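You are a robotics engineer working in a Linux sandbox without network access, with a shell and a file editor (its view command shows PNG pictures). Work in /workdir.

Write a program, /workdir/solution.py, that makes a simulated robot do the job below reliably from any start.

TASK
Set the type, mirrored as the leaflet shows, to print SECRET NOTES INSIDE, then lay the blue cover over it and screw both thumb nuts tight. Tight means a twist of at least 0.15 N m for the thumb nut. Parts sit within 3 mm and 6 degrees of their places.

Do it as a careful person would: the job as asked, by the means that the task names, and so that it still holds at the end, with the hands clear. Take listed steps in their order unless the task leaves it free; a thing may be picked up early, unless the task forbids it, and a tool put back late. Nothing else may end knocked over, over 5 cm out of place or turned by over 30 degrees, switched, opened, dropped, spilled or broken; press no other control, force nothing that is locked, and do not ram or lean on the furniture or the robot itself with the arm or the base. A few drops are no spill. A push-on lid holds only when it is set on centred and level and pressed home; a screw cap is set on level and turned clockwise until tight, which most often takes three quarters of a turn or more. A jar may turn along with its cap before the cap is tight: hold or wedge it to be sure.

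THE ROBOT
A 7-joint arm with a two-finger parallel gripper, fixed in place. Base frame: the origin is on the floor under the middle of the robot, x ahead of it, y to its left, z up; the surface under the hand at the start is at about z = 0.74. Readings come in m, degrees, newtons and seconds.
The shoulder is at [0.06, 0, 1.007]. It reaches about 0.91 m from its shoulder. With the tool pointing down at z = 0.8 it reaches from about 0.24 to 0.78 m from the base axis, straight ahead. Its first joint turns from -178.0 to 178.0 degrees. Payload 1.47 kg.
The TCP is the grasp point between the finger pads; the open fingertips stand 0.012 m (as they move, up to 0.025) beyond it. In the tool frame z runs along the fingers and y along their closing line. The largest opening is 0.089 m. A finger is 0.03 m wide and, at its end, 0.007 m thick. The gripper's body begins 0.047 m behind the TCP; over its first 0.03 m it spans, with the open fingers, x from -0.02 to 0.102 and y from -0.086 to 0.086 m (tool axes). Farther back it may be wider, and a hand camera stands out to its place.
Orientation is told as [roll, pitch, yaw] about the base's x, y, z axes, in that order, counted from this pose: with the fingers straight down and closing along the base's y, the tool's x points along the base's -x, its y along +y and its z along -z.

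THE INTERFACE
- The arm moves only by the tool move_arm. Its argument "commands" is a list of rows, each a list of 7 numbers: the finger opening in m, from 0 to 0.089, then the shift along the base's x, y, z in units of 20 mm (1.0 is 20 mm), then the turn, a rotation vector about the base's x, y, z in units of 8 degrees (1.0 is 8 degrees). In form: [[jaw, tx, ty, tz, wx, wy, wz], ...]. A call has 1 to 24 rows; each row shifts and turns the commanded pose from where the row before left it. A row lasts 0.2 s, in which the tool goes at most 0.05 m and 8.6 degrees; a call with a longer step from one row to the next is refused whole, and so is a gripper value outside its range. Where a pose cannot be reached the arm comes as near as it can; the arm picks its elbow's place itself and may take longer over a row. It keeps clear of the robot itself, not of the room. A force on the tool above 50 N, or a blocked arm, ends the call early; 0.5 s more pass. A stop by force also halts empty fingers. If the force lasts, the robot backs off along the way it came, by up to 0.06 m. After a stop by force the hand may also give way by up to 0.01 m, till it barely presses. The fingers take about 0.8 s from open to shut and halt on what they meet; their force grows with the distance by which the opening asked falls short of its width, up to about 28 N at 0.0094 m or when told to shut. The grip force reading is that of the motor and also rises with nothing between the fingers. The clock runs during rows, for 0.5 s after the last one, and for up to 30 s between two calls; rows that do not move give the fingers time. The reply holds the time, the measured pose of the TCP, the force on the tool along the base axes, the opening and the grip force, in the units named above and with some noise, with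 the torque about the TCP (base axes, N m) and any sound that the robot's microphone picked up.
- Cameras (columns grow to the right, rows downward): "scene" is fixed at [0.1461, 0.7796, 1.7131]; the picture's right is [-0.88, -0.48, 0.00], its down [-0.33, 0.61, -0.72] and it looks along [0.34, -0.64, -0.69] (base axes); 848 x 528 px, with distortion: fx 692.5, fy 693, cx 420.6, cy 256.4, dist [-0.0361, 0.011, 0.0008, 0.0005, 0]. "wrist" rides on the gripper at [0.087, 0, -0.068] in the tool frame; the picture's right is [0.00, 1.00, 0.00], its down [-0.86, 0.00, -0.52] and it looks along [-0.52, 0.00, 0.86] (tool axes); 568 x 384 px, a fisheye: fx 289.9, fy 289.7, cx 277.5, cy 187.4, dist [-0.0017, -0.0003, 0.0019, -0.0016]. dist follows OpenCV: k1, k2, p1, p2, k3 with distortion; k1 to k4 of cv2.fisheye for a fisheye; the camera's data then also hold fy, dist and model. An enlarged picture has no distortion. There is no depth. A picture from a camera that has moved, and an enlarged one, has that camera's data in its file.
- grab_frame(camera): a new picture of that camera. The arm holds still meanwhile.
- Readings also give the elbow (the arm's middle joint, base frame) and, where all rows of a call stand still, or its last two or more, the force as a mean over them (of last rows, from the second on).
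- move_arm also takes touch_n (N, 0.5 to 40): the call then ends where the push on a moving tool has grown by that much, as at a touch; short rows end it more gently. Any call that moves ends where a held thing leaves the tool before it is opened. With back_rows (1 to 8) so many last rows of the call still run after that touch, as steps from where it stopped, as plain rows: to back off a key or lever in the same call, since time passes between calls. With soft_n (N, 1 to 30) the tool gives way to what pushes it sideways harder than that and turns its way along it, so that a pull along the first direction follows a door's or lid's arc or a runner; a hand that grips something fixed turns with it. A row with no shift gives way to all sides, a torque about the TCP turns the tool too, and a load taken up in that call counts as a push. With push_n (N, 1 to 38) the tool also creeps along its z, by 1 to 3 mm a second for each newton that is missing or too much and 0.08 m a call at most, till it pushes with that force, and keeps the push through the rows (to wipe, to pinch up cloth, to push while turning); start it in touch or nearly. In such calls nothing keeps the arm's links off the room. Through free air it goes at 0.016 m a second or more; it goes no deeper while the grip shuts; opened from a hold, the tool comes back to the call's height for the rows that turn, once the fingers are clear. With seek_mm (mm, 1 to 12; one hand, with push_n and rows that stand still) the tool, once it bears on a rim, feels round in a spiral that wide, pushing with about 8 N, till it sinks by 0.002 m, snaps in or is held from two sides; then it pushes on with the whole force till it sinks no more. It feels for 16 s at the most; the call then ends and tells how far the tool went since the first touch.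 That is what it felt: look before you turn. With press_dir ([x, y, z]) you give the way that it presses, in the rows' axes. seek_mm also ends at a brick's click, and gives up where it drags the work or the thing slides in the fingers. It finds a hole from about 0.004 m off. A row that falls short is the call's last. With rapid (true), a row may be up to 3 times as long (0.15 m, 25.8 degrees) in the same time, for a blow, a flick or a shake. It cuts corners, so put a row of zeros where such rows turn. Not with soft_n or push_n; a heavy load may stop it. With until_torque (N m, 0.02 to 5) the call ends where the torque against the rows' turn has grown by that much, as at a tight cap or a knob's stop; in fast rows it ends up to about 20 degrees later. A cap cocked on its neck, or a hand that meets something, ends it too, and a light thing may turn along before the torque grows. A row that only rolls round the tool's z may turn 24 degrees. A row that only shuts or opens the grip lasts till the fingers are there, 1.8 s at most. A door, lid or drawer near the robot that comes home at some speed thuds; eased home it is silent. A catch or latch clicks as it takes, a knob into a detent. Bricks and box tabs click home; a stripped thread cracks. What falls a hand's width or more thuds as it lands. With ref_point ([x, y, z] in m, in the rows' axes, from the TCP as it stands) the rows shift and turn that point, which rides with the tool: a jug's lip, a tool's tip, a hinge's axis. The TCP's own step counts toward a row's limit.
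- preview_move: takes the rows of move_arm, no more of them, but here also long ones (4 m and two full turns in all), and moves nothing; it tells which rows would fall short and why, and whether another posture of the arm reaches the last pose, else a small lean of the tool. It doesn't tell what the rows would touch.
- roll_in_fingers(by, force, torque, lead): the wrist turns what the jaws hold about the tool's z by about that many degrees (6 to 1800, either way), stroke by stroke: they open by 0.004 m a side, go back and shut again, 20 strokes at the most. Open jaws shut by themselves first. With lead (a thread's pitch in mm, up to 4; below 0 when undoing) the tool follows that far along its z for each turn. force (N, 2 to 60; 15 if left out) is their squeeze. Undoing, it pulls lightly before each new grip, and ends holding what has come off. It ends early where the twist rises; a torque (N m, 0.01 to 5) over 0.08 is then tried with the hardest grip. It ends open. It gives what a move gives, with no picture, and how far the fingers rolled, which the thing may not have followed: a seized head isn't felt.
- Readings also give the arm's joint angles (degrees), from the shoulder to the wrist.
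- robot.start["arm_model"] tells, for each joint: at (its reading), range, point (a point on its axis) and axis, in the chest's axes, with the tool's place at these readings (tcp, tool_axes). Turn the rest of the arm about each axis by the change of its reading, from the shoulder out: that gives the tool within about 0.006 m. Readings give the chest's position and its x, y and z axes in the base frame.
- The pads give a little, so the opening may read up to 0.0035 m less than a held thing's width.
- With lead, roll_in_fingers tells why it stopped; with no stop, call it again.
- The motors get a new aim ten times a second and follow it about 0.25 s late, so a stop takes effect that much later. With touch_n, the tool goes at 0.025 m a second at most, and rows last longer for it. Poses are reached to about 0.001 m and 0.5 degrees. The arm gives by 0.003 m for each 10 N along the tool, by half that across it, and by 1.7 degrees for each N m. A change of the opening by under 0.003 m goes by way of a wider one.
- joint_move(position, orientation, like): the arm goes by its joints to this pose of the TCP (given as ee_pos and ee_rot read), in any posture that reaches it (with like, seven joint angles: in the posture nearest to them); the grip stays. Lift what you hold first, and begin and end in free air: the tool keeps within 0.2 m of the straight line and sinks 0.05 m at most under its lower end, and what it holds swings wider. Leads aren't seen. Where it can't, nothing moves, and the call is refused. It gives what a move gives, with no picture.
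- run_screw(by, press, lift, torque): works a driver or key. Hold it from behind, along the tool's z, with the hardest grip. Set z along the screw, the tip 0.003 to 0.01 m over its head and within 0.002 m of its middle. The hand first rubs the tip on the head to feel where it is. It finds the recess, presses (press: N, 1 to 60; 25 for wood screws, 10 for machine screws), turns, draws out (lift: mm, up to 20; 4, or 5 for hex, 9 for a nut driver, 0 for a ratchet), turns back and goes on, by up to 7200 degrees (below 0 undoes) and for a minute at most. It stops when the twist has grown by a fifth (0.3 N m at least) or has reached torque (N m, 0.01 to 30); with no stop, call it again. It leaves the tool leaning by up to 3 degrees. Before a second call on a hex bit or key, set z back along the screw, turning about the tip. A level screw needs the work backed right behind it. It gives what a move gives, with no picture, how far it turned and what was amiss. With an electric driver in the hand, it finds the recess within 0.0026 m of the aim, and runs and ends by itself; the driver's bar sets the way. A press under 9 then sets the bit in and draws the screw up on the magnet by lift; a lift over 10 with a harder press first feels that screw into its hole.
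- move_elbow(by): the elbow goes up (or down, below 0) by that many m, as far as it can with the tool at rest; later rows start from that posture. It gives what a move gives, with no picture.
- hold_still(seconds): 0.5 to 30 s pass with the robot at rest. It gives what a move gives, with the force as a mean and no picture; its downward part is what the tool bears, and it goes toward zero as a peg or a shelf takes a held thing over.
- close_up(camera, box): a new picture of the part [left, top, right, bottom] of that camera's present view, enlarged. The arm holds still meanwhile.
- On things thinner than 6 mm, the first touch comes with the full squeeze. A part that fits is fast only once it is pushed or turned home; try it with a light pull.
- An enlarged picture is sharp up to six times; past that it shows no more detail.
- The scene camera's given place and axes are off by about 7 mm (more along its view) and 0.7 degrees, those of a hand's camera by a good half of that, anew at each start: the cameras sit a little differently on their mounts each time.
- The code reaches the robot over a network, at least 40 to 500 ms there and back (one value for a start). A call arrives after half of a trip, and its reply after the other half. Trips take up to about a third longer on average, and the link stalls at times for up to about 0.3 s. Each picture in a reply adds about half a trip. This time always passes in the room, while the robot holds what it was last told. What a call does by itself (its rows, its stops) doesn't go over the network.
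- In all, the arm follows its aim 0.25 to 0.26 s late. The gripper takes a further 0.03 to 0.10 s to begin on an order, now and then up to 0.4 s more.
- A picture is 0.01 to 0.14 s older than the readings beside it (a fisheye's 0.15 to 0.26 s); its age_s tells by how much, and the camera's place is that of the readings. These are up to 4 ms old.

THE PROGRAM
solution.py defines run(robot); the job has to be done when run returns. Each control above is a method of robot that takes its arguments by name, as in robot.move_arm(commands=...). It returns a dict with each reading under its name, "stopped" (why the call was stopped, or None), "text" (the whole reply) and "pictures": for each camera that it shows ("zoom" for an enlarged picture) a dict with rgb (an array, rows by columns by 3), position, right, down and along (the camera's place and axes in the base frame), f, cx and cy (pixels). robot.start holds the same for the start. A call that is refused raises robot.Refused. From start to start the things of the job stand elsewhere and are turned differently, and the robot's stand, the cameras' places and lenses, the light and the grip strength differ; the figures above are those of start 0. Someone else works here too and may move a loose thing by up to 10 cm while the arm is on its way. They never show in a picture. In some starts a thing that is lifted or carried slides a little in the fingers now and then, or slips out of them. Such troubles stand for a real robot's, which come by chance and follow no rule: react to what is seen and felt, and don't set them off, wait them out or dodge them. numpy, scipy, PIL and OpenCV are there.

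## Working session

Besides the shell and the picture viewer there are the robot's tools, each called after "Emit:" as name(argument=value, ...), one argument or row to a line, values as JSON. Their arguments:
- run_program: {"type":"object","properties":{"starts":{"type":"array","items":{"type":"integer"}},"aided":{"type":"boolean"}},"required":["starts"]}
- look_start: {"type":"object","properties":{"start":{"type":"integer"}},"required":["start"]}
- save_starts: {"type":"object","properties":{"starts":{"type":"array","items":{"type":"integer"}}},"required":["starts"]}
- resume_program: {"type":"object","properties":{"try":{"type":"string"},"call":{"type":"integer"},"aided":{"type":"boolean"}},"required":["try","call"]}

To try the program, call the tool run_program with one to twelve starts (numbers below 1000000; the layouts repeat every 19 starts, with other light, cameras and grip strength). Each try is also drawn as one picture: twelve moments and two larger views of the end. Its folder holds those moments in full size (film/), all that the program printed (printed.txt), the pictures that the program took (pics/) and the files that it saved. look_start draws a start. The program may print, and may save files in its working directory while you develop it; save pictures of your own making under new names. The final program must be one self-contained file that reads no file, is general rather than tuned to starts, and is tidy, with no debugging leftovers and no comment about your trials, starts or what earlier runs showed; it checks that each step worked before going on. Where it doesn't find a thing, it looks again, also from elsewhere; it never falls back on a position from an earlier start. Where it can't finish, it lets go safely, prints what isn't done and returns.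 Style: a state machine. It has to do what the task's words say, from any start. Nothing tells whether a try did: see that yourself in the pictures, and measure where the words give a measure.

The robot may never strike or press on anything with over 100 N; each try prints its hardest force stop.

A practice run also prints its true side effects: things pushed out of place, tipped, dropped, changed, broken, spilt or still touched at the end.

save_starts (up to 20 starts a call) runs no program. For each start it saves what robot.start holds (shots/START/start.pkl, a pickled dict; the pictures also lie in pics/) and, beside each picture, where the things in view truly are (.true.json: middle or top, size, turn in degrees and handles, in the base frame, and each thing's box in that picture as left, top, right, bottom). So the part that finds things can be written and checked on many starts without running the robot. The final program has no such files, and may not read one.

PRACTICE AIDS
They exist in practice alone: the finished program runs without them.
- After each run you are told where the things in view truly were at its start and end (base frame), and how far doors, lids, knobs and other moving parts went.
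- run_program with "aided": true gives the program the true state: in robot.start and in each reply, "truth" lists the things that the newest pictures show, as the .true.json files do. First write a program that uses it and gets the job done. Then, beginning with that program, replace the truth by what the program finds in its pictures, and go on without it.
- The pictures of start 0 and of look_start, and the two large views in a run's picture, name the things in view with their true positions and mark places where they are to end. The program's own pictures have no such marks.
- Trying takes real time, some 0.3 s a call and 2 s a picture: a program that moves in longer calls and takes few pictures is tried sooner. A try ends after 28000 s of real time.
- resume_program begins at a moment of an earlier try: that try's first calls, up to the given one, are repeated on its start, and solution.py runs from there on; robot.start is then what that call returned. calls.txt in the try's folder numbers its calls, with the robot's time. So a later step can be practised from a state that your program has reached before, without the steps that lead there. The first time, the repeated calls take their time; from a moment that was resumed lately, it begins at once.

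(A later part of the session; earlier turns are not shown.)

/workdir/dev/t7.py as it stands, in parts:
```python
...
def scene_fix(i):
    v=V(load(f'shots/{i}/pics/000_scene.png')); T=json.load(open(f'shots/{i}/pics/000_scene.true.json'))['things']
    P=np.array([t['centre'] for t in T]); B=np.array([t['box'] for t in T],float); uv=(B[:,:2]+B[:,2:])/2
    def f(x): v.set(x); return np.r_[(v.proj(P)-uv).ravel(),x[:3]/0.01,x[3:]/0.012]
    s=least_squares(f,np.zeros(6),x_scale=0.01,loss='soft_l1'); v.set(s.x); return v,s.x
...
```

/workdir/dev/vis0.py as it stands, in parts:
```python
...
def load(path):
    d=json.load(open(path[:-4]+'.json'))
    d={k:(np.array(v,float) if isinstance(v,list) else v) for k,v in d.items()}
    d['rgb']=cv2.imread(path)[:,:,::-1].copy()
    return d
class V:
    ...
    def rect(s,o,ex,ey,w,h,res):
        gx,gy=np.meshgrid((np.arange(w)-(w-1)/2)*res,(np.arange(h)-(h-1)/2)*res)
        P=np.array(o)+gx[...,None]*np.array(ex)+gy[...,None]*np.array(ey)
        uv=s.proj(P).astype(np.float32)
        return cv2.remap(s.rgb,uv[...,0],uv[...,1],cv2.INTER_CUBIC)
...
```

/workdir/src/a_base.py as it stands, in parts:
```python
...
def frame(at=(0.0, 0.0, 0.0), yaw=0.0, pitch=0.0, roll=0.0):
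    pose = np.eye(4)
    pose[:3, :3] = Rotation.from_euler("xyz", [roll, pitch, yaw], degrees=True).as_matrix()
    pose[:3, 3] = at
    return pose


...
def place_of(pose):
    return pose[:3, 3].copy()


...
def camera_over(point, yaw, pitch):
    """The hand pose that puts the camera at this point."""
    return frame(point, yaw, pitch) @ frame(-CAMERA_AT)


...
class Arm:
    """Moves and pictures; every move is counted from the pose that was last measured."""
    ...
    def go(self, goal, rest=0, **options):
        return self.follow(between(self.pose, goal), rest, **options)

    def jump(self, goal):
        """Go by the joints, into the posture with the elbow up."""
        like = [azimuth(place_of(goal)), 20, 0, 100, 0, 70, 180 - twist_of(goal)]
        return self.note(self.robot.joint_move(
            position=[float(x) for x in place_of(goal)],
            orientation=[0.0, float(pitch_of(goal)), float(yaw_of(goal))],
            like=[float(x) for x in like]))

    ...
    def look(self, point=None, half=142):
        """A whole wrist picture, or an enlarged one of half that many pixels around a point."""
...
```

View /workdir/dev/m.png

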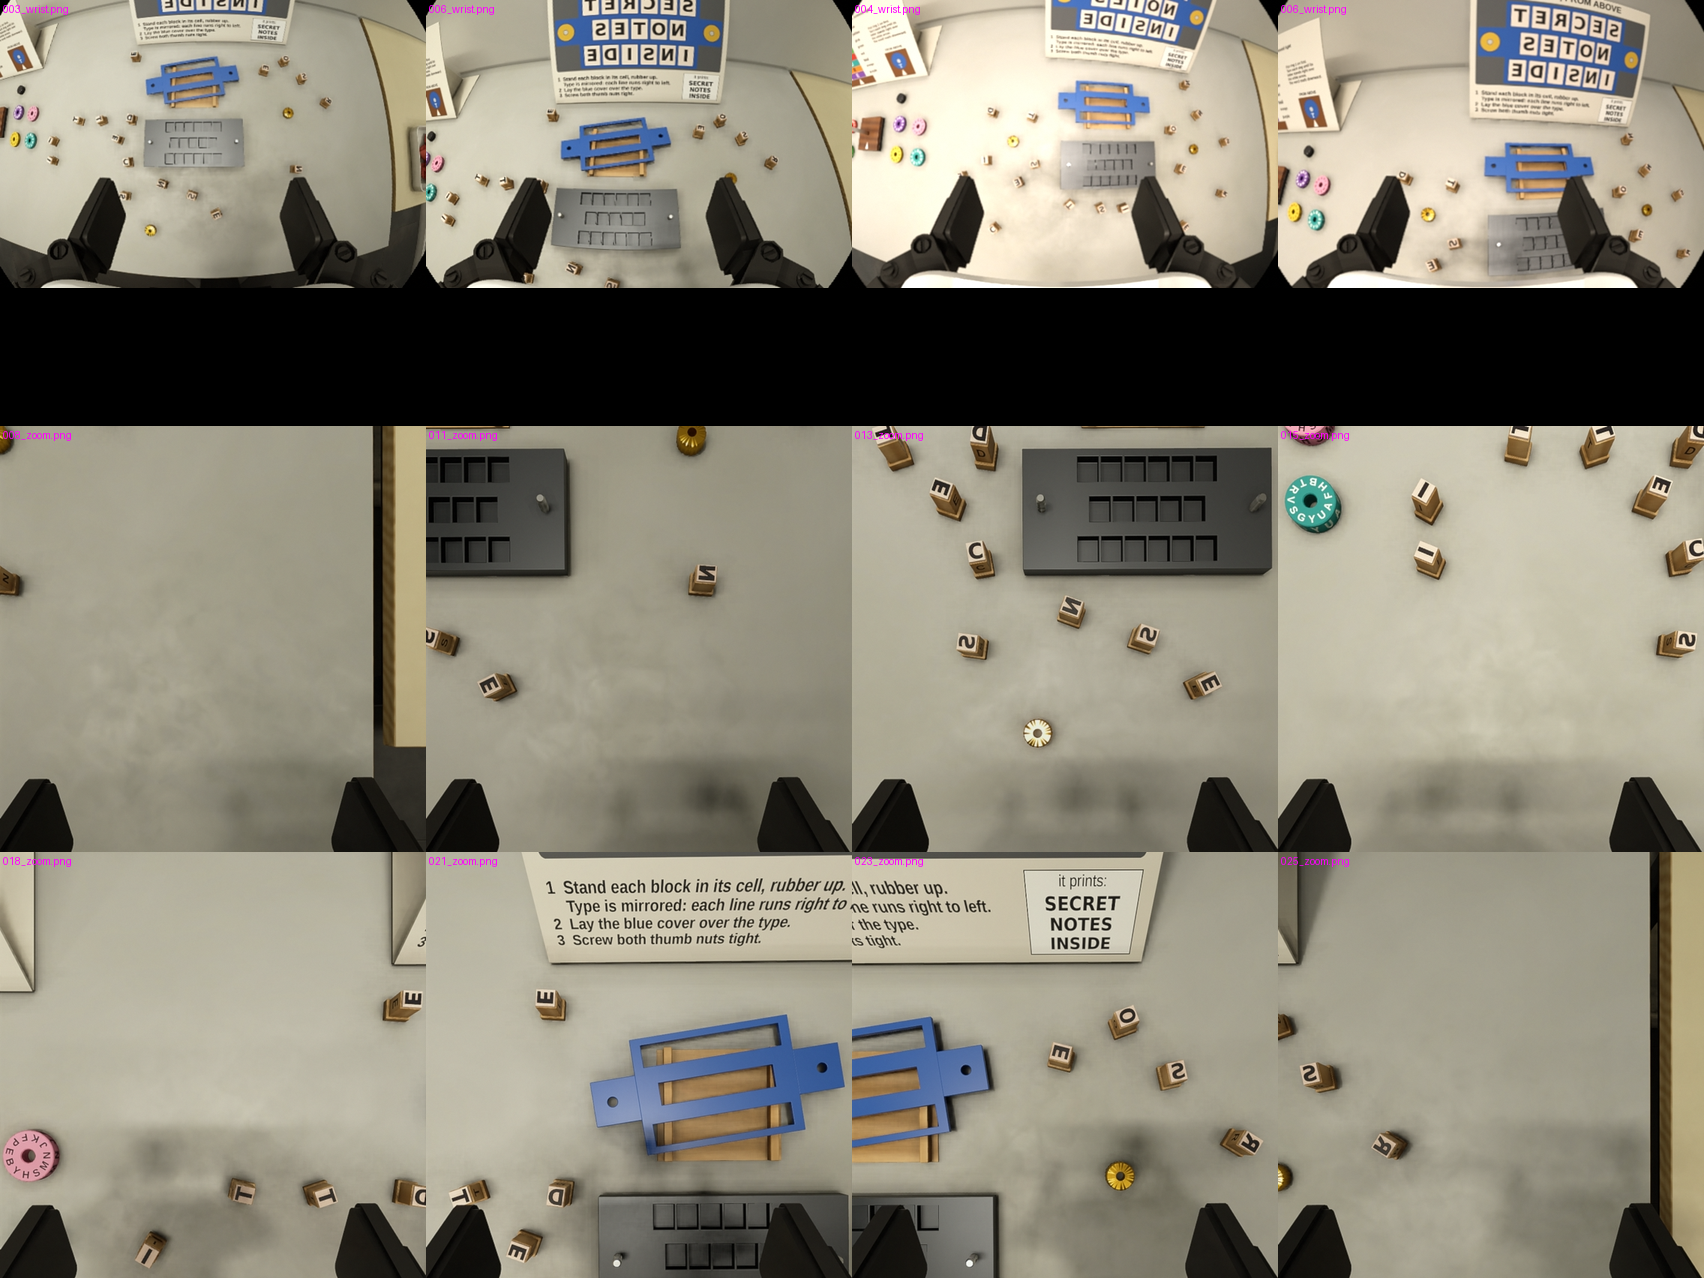

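```bash
cd /workdir; cat > dev/e2.py <<'E'
def run(robot):
    a=Arm(robot)
    B=[(0.598,-0.277),(0.631,-0.325),(0.59,-0.415),(0.517,-0.286),(0.561,-0.201),(0.634,-0.183),(0.737,-0.199),(0.784,-0.298),(0.418,-0.056),(0.314,0.116),(0.479,0.176),(0.53,0.168),(0.596,0.161),(0.651,0.155),(0.681,0.26),(0.596,0.338)]
    a.jump(camera_over([0.55,-0.2,1.05],180,31))
    for x,y in B:
        a.go(camera_over([x,y,0.95],180,22),rest=2); a.look([x,y,0.77],48)
    sc=robot.start['pictures']['scene']
    def shot():
        A=np.array([sc['right'],sc['down'],sc['along']]); q=A@(place_of(a.pose)+[0,0,0.09]-sc['position']); u,v=sc['f']*q[:2]/q[2]+[sc['cx'],sc['cy']]
        robot.close_up(camera='scene',box=[int(u-130),int(v-81),int(u+130),int(v+81)]); print(a.reply['ee_pos'],a.reply['ee_rot'],a.width)
    a.go(frame([0.5,0.1,1.0],120)); 
    for jaw,yaw in ((0.089,115),(0.034,115),(0.0,115),(0.034,205),(0.034,295)):
        a.jaw=jaw; a.go(frame([0.5,0.1,1.0],yaw),rest=5); shot()
E
cat src/a_base.py dev/e2.py > solution.py
```

```text
(no output)
```

Emit:
run_program(
  starts=[0],
)

```text
start 0: the program ran to its end; ended at 65 s after 44 calls; force stops 0; side effects: none; picture: runs/009_start0/film.png
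truly, at the start (base frame, m): type block middle [0.598, -0.277, 0.756], turned 78.0 degrees; type block middle [0.784, -0.298, 0.756], turned -27.0 degrees; type block middle [0.314, 0.116, 0.756], turned 59.0 degrees; type block middle [0.737, -0.199, 0.756], turned 88.0 degrees; type block middle [0.561, -0.201, 0.756], turned -162.0 degrees; type block middle [0.53, 0.168, 0.756], turned -27.0 degrees; type block middle [0.59, -0.415, 0.756], turned 105.0 degrees; type block middle [0.634, -0.183, 0.756], turned 121.0 degrees; type block middle [0.651, 0.155, 0.756], turned -9.0 degrees; type block middle [0.681, 0.26, 0.756], turned -79.0 degrees; type block middle [0.517, -0.286, 0.756], turned -123.0 degrees; type block middle [0.596, 0.161, 0.756], turned 16.0 degrees; type block middle [0.631, -0.325, 0.756], turned 61.0 degrees; type block middle [0.596, 0.338, 0.756], turned -25.0 degrees; type block middle [0.418, -0.056, 0.756], turned -143.0 degrees; type block middle [0.479, 0.176, 0.756], turned -101.0 degrees
truly, at the end (base frame, m): type block middle [0.598, -0.277, 0.756], turned 78.0 degrees; type block middle [0.784, -0.298, 0.756], turned -27.0 degrees; type block middle [0.314, 0.116, 0.756], turned 59.0 degrees; type block middle [0.737, -0.199, 0.756], turned 88.0 degrees; type block middle [0.561, -0.201, 0.756], turned -162.0 degrees; type block middle [0.53, 0.168, 0.756], turned -27.0 degrees; type block middle [0.59, -0.415, 0.756], turned 105.0 degrees; type block middle [0.634, -0.183, 0.756], turned 121.0 degrees; type block middle [0.651, 0.155, 0.756], turned -9.0 degrees; type block middle [0.681, 0.26, 0.756], turned -79.0 degrees; type block middle [0.517, -0.286, 0.756], turned -123.0 degrees; type block middle [0.596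, 0.161, 0.756], turned 16.0 degrees; type block middle [0.631, -0.325, 0.756], turned 61.0 degrees; type block middle [0.596, 0.338, 0.756], turned -25.0 degrees; type block middle [0.418, -0.056, 0.756], turned -143.0 degrees; type block middle [0.479, 0.176, 0.756], turned -101.0 degrees
[0.5007, 0.1005, 1.0018] [0.0, 0.0, 115.1] 0.0888
[0.5006, 0.1007, 0.9999] [0.0, 0.0, 115.1] 0.0343
[0.4996, 0.1003, 1.0012] [0.0, 0.0, 114.6] 0.0001
[0.5007, 0.1005, 1.0009] [0.1, 0.0, -155.1] 0.034
[0.4997, 0.1001, 0.9988] [0.0, 0.0, -64.8] 0.034
```

```bash
cd /workdir; cat > dev/t8.py <<'E'
import sys,glob; sys.path.insert(0,'dev')
from vis0 import *
from t7 import scene_fix
fix=np.load('dev/fix0.npy')[:6]
B=[(0.598,-0.277,78),(0.631,-0.325,61),(0.59,-0.415,105),(0.517,-0.286,-123),(0.561,-0.201,-162),(0.634,-0.183,121),(0.737,-0.199,88),(0.784,-0.298,-27),(0.418,-0.056,-143),(0.314,0.116,59),(0.479,0.176,-101),(0.53,0.168,-27),(0.596,0.161,16),(0.651,0.155,-9),(0.681,0.26,-79),(0.596,0.338,-25)]
fs=sorted(glob.glob('runs/009_start0/pics/*_zoom.png'))
ims=[]
for (x,y,a),f in zip(B,fs):
    v=V(load(f),fix); a=np.radians(a); ex=np.array([np.cos(a),np.sin(a),0]); ey=np.array([-np.sin(a),np.cos(a),0])
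    ims.append(v.rect([x,y,0.7705],ex,-ey,200,220,0.00012))
top=np.vstack([np.hstack(ims[:8]),np.hstack(ims[8:])])
_,fx=scene_fix(0); ims=[]
for f,yaw in zip(fs[16:],(115,115,115,205,295)):
    v=V(load(f),fx); d=v.c-[0.5,0.1,0]; a=np.radians(25); ex=np.array([np.cos(a),np.sin(a),0])
    im=v.rect([0.5,0.1,1.09],-ex,[0,0,-1],320,400,0.0008).copy()
    for k in range(-6,7): cv2.line(im,(int(159.5+k*25),0),(int(159.5+k*25),400),(255,0,0) if k==0 else (0,160,0),1) if k%1==0 else 0
    for k in range(-2,12): cv2.line(im,(0,int(199.5+(0.09-k*0.02)/0.0008)),(320,int(199.5+(0.09-k*0.02)/0.0008)),(255,0,0) if k==0 else (0,160,0),1)
    raw=v.rect([0.5,0.1,1.09],-ex,[0,0,-1],320,400,0.0008)
    ims.append(cv2.addWeighted(im,0.4,np.clip(raw*1.0,0,255).astype(np.uint8),0.6,15))
print(np.degrees(np.arctan2(d[1],d[0])))
cv2.imwrite('dev/m.png',np.vstack([top,np.hstack(ims)])[:,:,::-1])
E
python3 dev/t8.py
```

```text
117.72295591343435
```

View /workdir/dev/m.png

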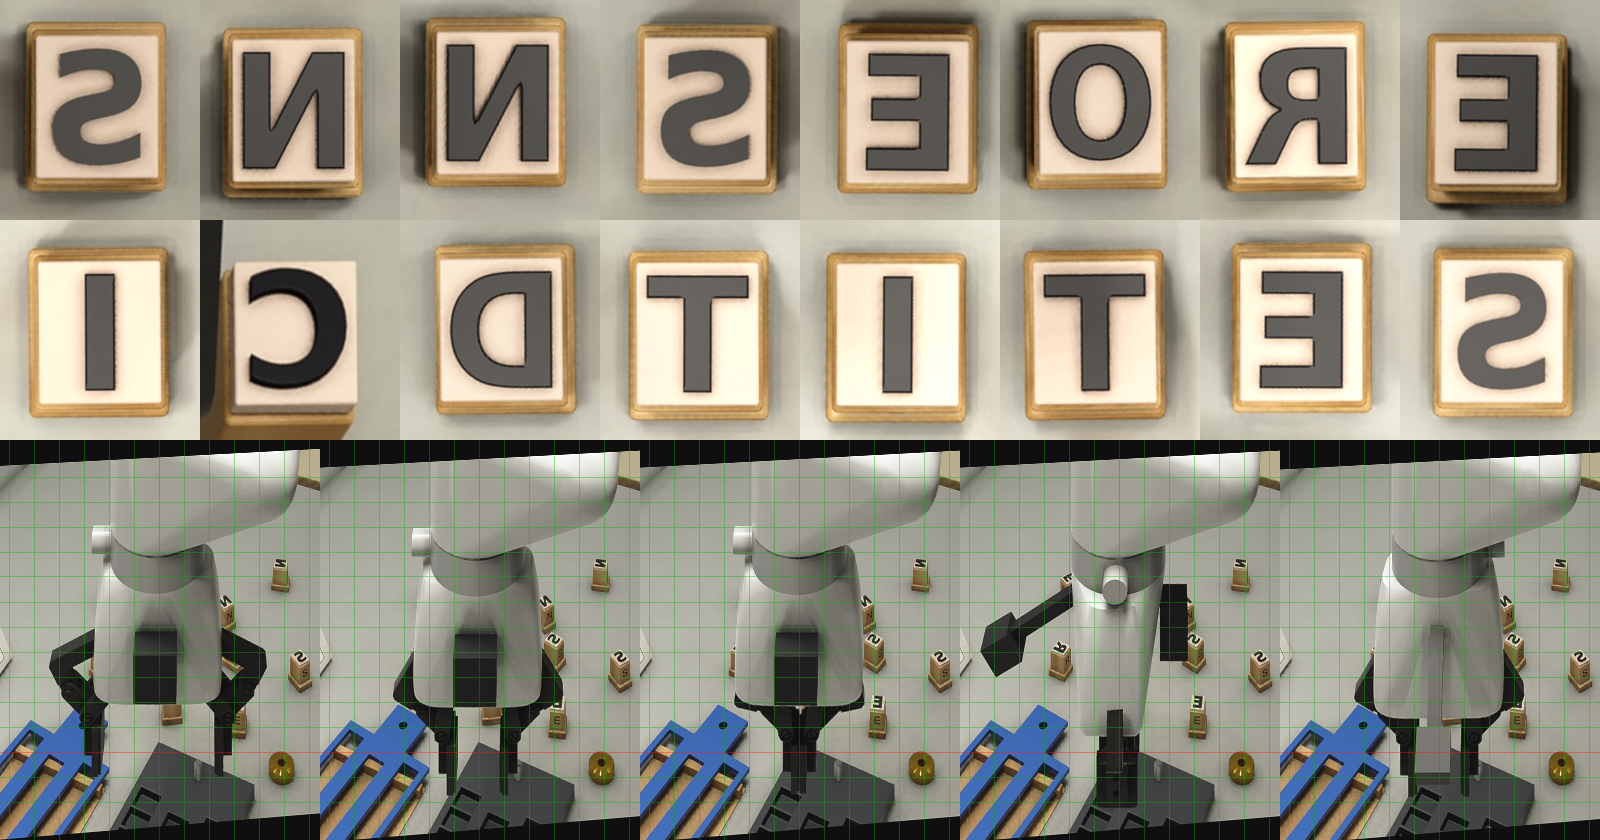

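```bash
cd /workdir; cat > dev/t9.py <<'E'
import sys,glob; sys.path.insert(0,'dev')
from vis0 import *
fix=np.load('dev/fix0.npy')[:6]
B=[(0.598,-0.277,78),(0.631,-0.325,61),(0.59,-0.415,105),(0.517,-0.286,-123),(0.561,-0.201,-162),(0.634,-0.183,121),(0.737,-0.199,88),(0.784,-0.298,-27),(0.418,-0.056,-143),(0.314,0.116,59),(0.479,0.176,-101),(0.53,0.168,-27),(0.596,0.161,16),(0.651,0.155,-9),(0.681,0.26,-79),(0.596,0.338,-25)]
L='SNNSEOREICDTITES'
fs=sorted(glob.glob('runs/009_start0/pics/*_zoom.png')); res=0.00005; out={}; ims=[]
for (x,y,a),f,l in zip(B,fs,L):
    v=V(load(f),fix)
    for it in range(3):
        r=np.radians(a); ex=np.array([np.cos(r),np.sin(r),0]); ey=np.array([-np.sin(r),np.cos(r),0])
        im=v.rect([x,y,0.770],ex,ey,501,501,res).astype(np.float32)
        b=cv2.GaussianBlur(im[...,2],(0,0),2); P=[];
        gx=np.gradient(b,axis=1); gy=np.gradient(b,axis=0)
        w=40 if it==0 else 12
        def edge(prof,c,s): 
            seg=prof[c-w:c+w+1]*s; return c-w+seg.argmax()
        # rubber edges: bright inside
        res_=[]
        for rows in (slice(110,170),slice(330,390)):
            p=gx[rows].mean(0); res_.append((edge(p,250-148,1) if it else 250-148,edge(p,250+148,-1) if it else 250+148))
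        m=(cv2.GaussianBlur(im.mean(2),(0,0),2)<0.5*(np.percentile(im.mean(2)[100:400,120:380],85)+np.percentile(im.mean(2)[100:400,120:380],15))).astype(np.uint8)
        n,lab,st,_=cv2.connectedComponentsWithStats(m); k=max(range(1,n),key=lambda k:(lab[130:370,150:350]==k).sum())
        bx=st[k]; c=np.array([bx[0]+(bx[2]-1)/2-250,bx[1]+(bx[3]-1)/2-250])*res
        if it==0: x,y=(np.array([x,y,0])+c[0]*ex+c[1]*ey)[:2]
        else:
            p=gy[:,130:370].mean(1); ey_=(edge(p,250-172,1),edge(p,250+172,-1))
            if it==1 and l!='C': a+=-np.degrees(np.arctan2(np.mean(res_[1])-np.mean(res_[0]),220))
    print(l,'bbox',bx[2]*0.05,bx[3]*0.05,'rubber x',(np.mean(res_,0)-250)*0.05,'y',(np.array(ey_)-250)*0.05,'c',(c*1000).round(2),round(a,1))
    out.setdefault(l,[]).append((lab==k).astype(np.float32))
np.savez('dev/glyphs.npz',**{l:np.mean(v,0) for l,v in out.items()})
E
python3 dev/t9.py
```

```text
S bbox 10.950000000000001 14.200000000000001 rubber x [-7.25  7.45] y [-8.5  8.6] c [0.   0.02] 78.0
N bbox 12.5 14.25 rubber x [-7.3  7.4] y [-8.5  8.6] c [-0.02  0.  ] 61.1
N bbox 12.600000000000001 14.25 rubber x [-7.25  7.45] y [-8.55  8.55] c [0.02 0.  ] 105.0
S bbox 10.950000000000001 14.25 rubber x [-7.425  7.25 ] y [-8.6  8.5] c [0. 0.] -123.3
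E bbox 10.25 14.350000000000001 rubber x [-7.35   7.325] y [-8.6  8.5] c [0. 0.] -162.3
O bbox 12.5 14.200000000000001 rubber x [-7.275  7.425] y [-8.6  8.5] c [ 0.02 -0.02] 121.3
R bbox 12.350000000000001 14.25 rubber x [-7.4  7.3] y [-8.55  8.6 ] c [-0.05  0.  ] 88.5
E bbox 10.3 14.350000000000001 rubber x [-7.4   7.25] y [-8.5  8.6] c [0.02 0.  ] -27.4
I bbox 3.95 14.25 rubber x [-7.4   7.25] y [-8.6   8.55] c [0. 0.] -142.5
C bbox 11.950000000000001 14.65 rubber x [-7.5   7.15] y [-9.1   8.05] c [0. 0.] 59
D bbox 12.450000000000001 14.200000000000001 rubber x [-7.35  7.35] y [-8.6   8.55] c [ 0.   -0.02] -100.6
T bbox 12.5 14.3 rubber x [-7.35   7.325] y [-8.55  8.6 ] c [0.02 0.02] -26.7
I bbox 3.85 14.25 rubber x [-7.35   7.325] y [-8.55  8.55] c [0. 0.] 15.7
T bbox 12.450000000000001 14.350000000000001 rubber x [-7.3  7.4] y [-8.55  8.55] c [0.05 0.  ] -8.5
E bbox 10.200000000000001 14.25 rubber x [-7.35  7.35] y [-8.6   8.55] c [-0.02  0.  ] -79.0
S bbox 10.75 14.15 rubber x [-7.35   7.325] y [-8.55  8.55] c [0. 0.] -25.3
```

```bash
cd /workdir; cat > dev/t10.py <<'E'
import numpy as np, cv2, textwrap
G=np.load('dev/glyphs.npz'); txt='GLYPHS = {\n'
for l in 'SECRTNOID':
    m=(cv2.GaussianBlur(G[l],(0,0),1.0)>0.5).astype(np.uint8)
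    cs,_=cv2.findContours(m,cv2.RETR_LIST,cv2.CHAIN_APPROX_NONE); cs=sorted([c for c in cs if len(c)>40],key=len,reverse=True)
    allp=np.vstack(cs)[:,0]; c0=(allp.max(0)+allp.min(0))/2; h=np.ptp(allp[:,1]); sx=282/h if l!='C' else 0.985
    parts=[]
    for c in cs:
        p=cv2.approxPolyDP(c,2.6,True)[:,0]; p=np.round((p-c0)*[sx,282/h]/2).astype(int)
        parts.append(' '.join('%d,%d'%tuple(q) for q in p))
    print(l,' | '.join(parts))
E
python3 dev/t10.py
```

```text
S -22,-69 -39,-61 -47,-53 -54,-33 -52,-11 -48,-4 -35,7 -19,13 10,19 17,24 20,32 14,41 3,44 -16,43 -43,35 -45,41 -44,63 -31,67 -4,70 14,70 27,67 41,60 51,47 54,34 52,14 47,5 37,-3 22,-10 -10,-18 -16,-23 -18,-30 -16,-37 -12,-40 0,-44 23,-42 52,-32 52,-59 43,-64 18,-70 -8,-70
E -49,-69 -49,-42 10,-40 12,-37 13,-31 12,-14 10,-12 -43,-10 -43,17 11,18 12,39 8,41 -47,42 -47,69 -33,70 48,70 50,63 49,-69 5,-70
C -56,-62 -57,-60 -58,-42 -57,-36 -54,-30 -26,-41 -12,-41 0,-38 10,-32 15,-27 18,-19 20,-6 19,8 13,23 8,30 -2,37 -25,40 -43,36 -57,29 -59,46 -55,60 -34,69 -9,70 15,67 31,59 40,52 48,42 54,32 58,14 59,-2 56,-18 44,-43 36,-53 25,-61 0,-70 -30,-70
R -60,-70 -60,-65 -42,-27 -35,-15 -26,-6 -38,7 -44,19 -45,41 -37,56 -24,66 -6,70 60,70 60,-70 25,-70 23,-20 21,-18 9,-18 3,-21 -5,-30 -25,-70 | -3,12 10,8 23,10 24,34 21,42 2,42 -6,37 -9,24
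T -16,-70 -18,-68 -18,35 -22,40 -60,42 -61,44 -61,69 -44,70 60,69 61,64 60,42 27,41 21,39 18,35 17,-69 13,-70
N -60,-70 -62,-60 -62,54 -61,69 -57,70 -30,70 -27,69 -26,-5 -24,-10 -15,1 22,70 61,70 61,-69 31,-70 27,-68 26,-3 23,12 -21,-70
O -13,-70 -27,-66 -38,-59 -46,-51 -54,-39 -62,-13 -62,8 -59,27 -52,44 -37,61 -27,66 -13,70 15,70 26,67 37,60 53,43 58,30 61,16 61,-17 54,-40 47,-51 37,-60 26,-66 13,-70 | -1,-44 7,-43 16,-37 20,-32 26,-17 28,1 26,19 20,33 13,41 3,44 -12,42 -20,35 -26,22 -29,6 -28,-12 -24,-27 -17,-38
I -15,-70 -19,-67 -18,69 -15,70 17,70 19,65 18,-69 15,-70
D -34,-59 -50,-43 -57,-29 -61,-15 -62,6 -59,22 -48,46 -32,60 -9,69 12,70 60,70 62,64 61,-70 0,-70 -18,-66 | 6,-42 24,-42 26,-40 27,37 24,41 8,42 -8,37 -18,27 -24,15 -25,-6 -20,-24 -11,-34
```

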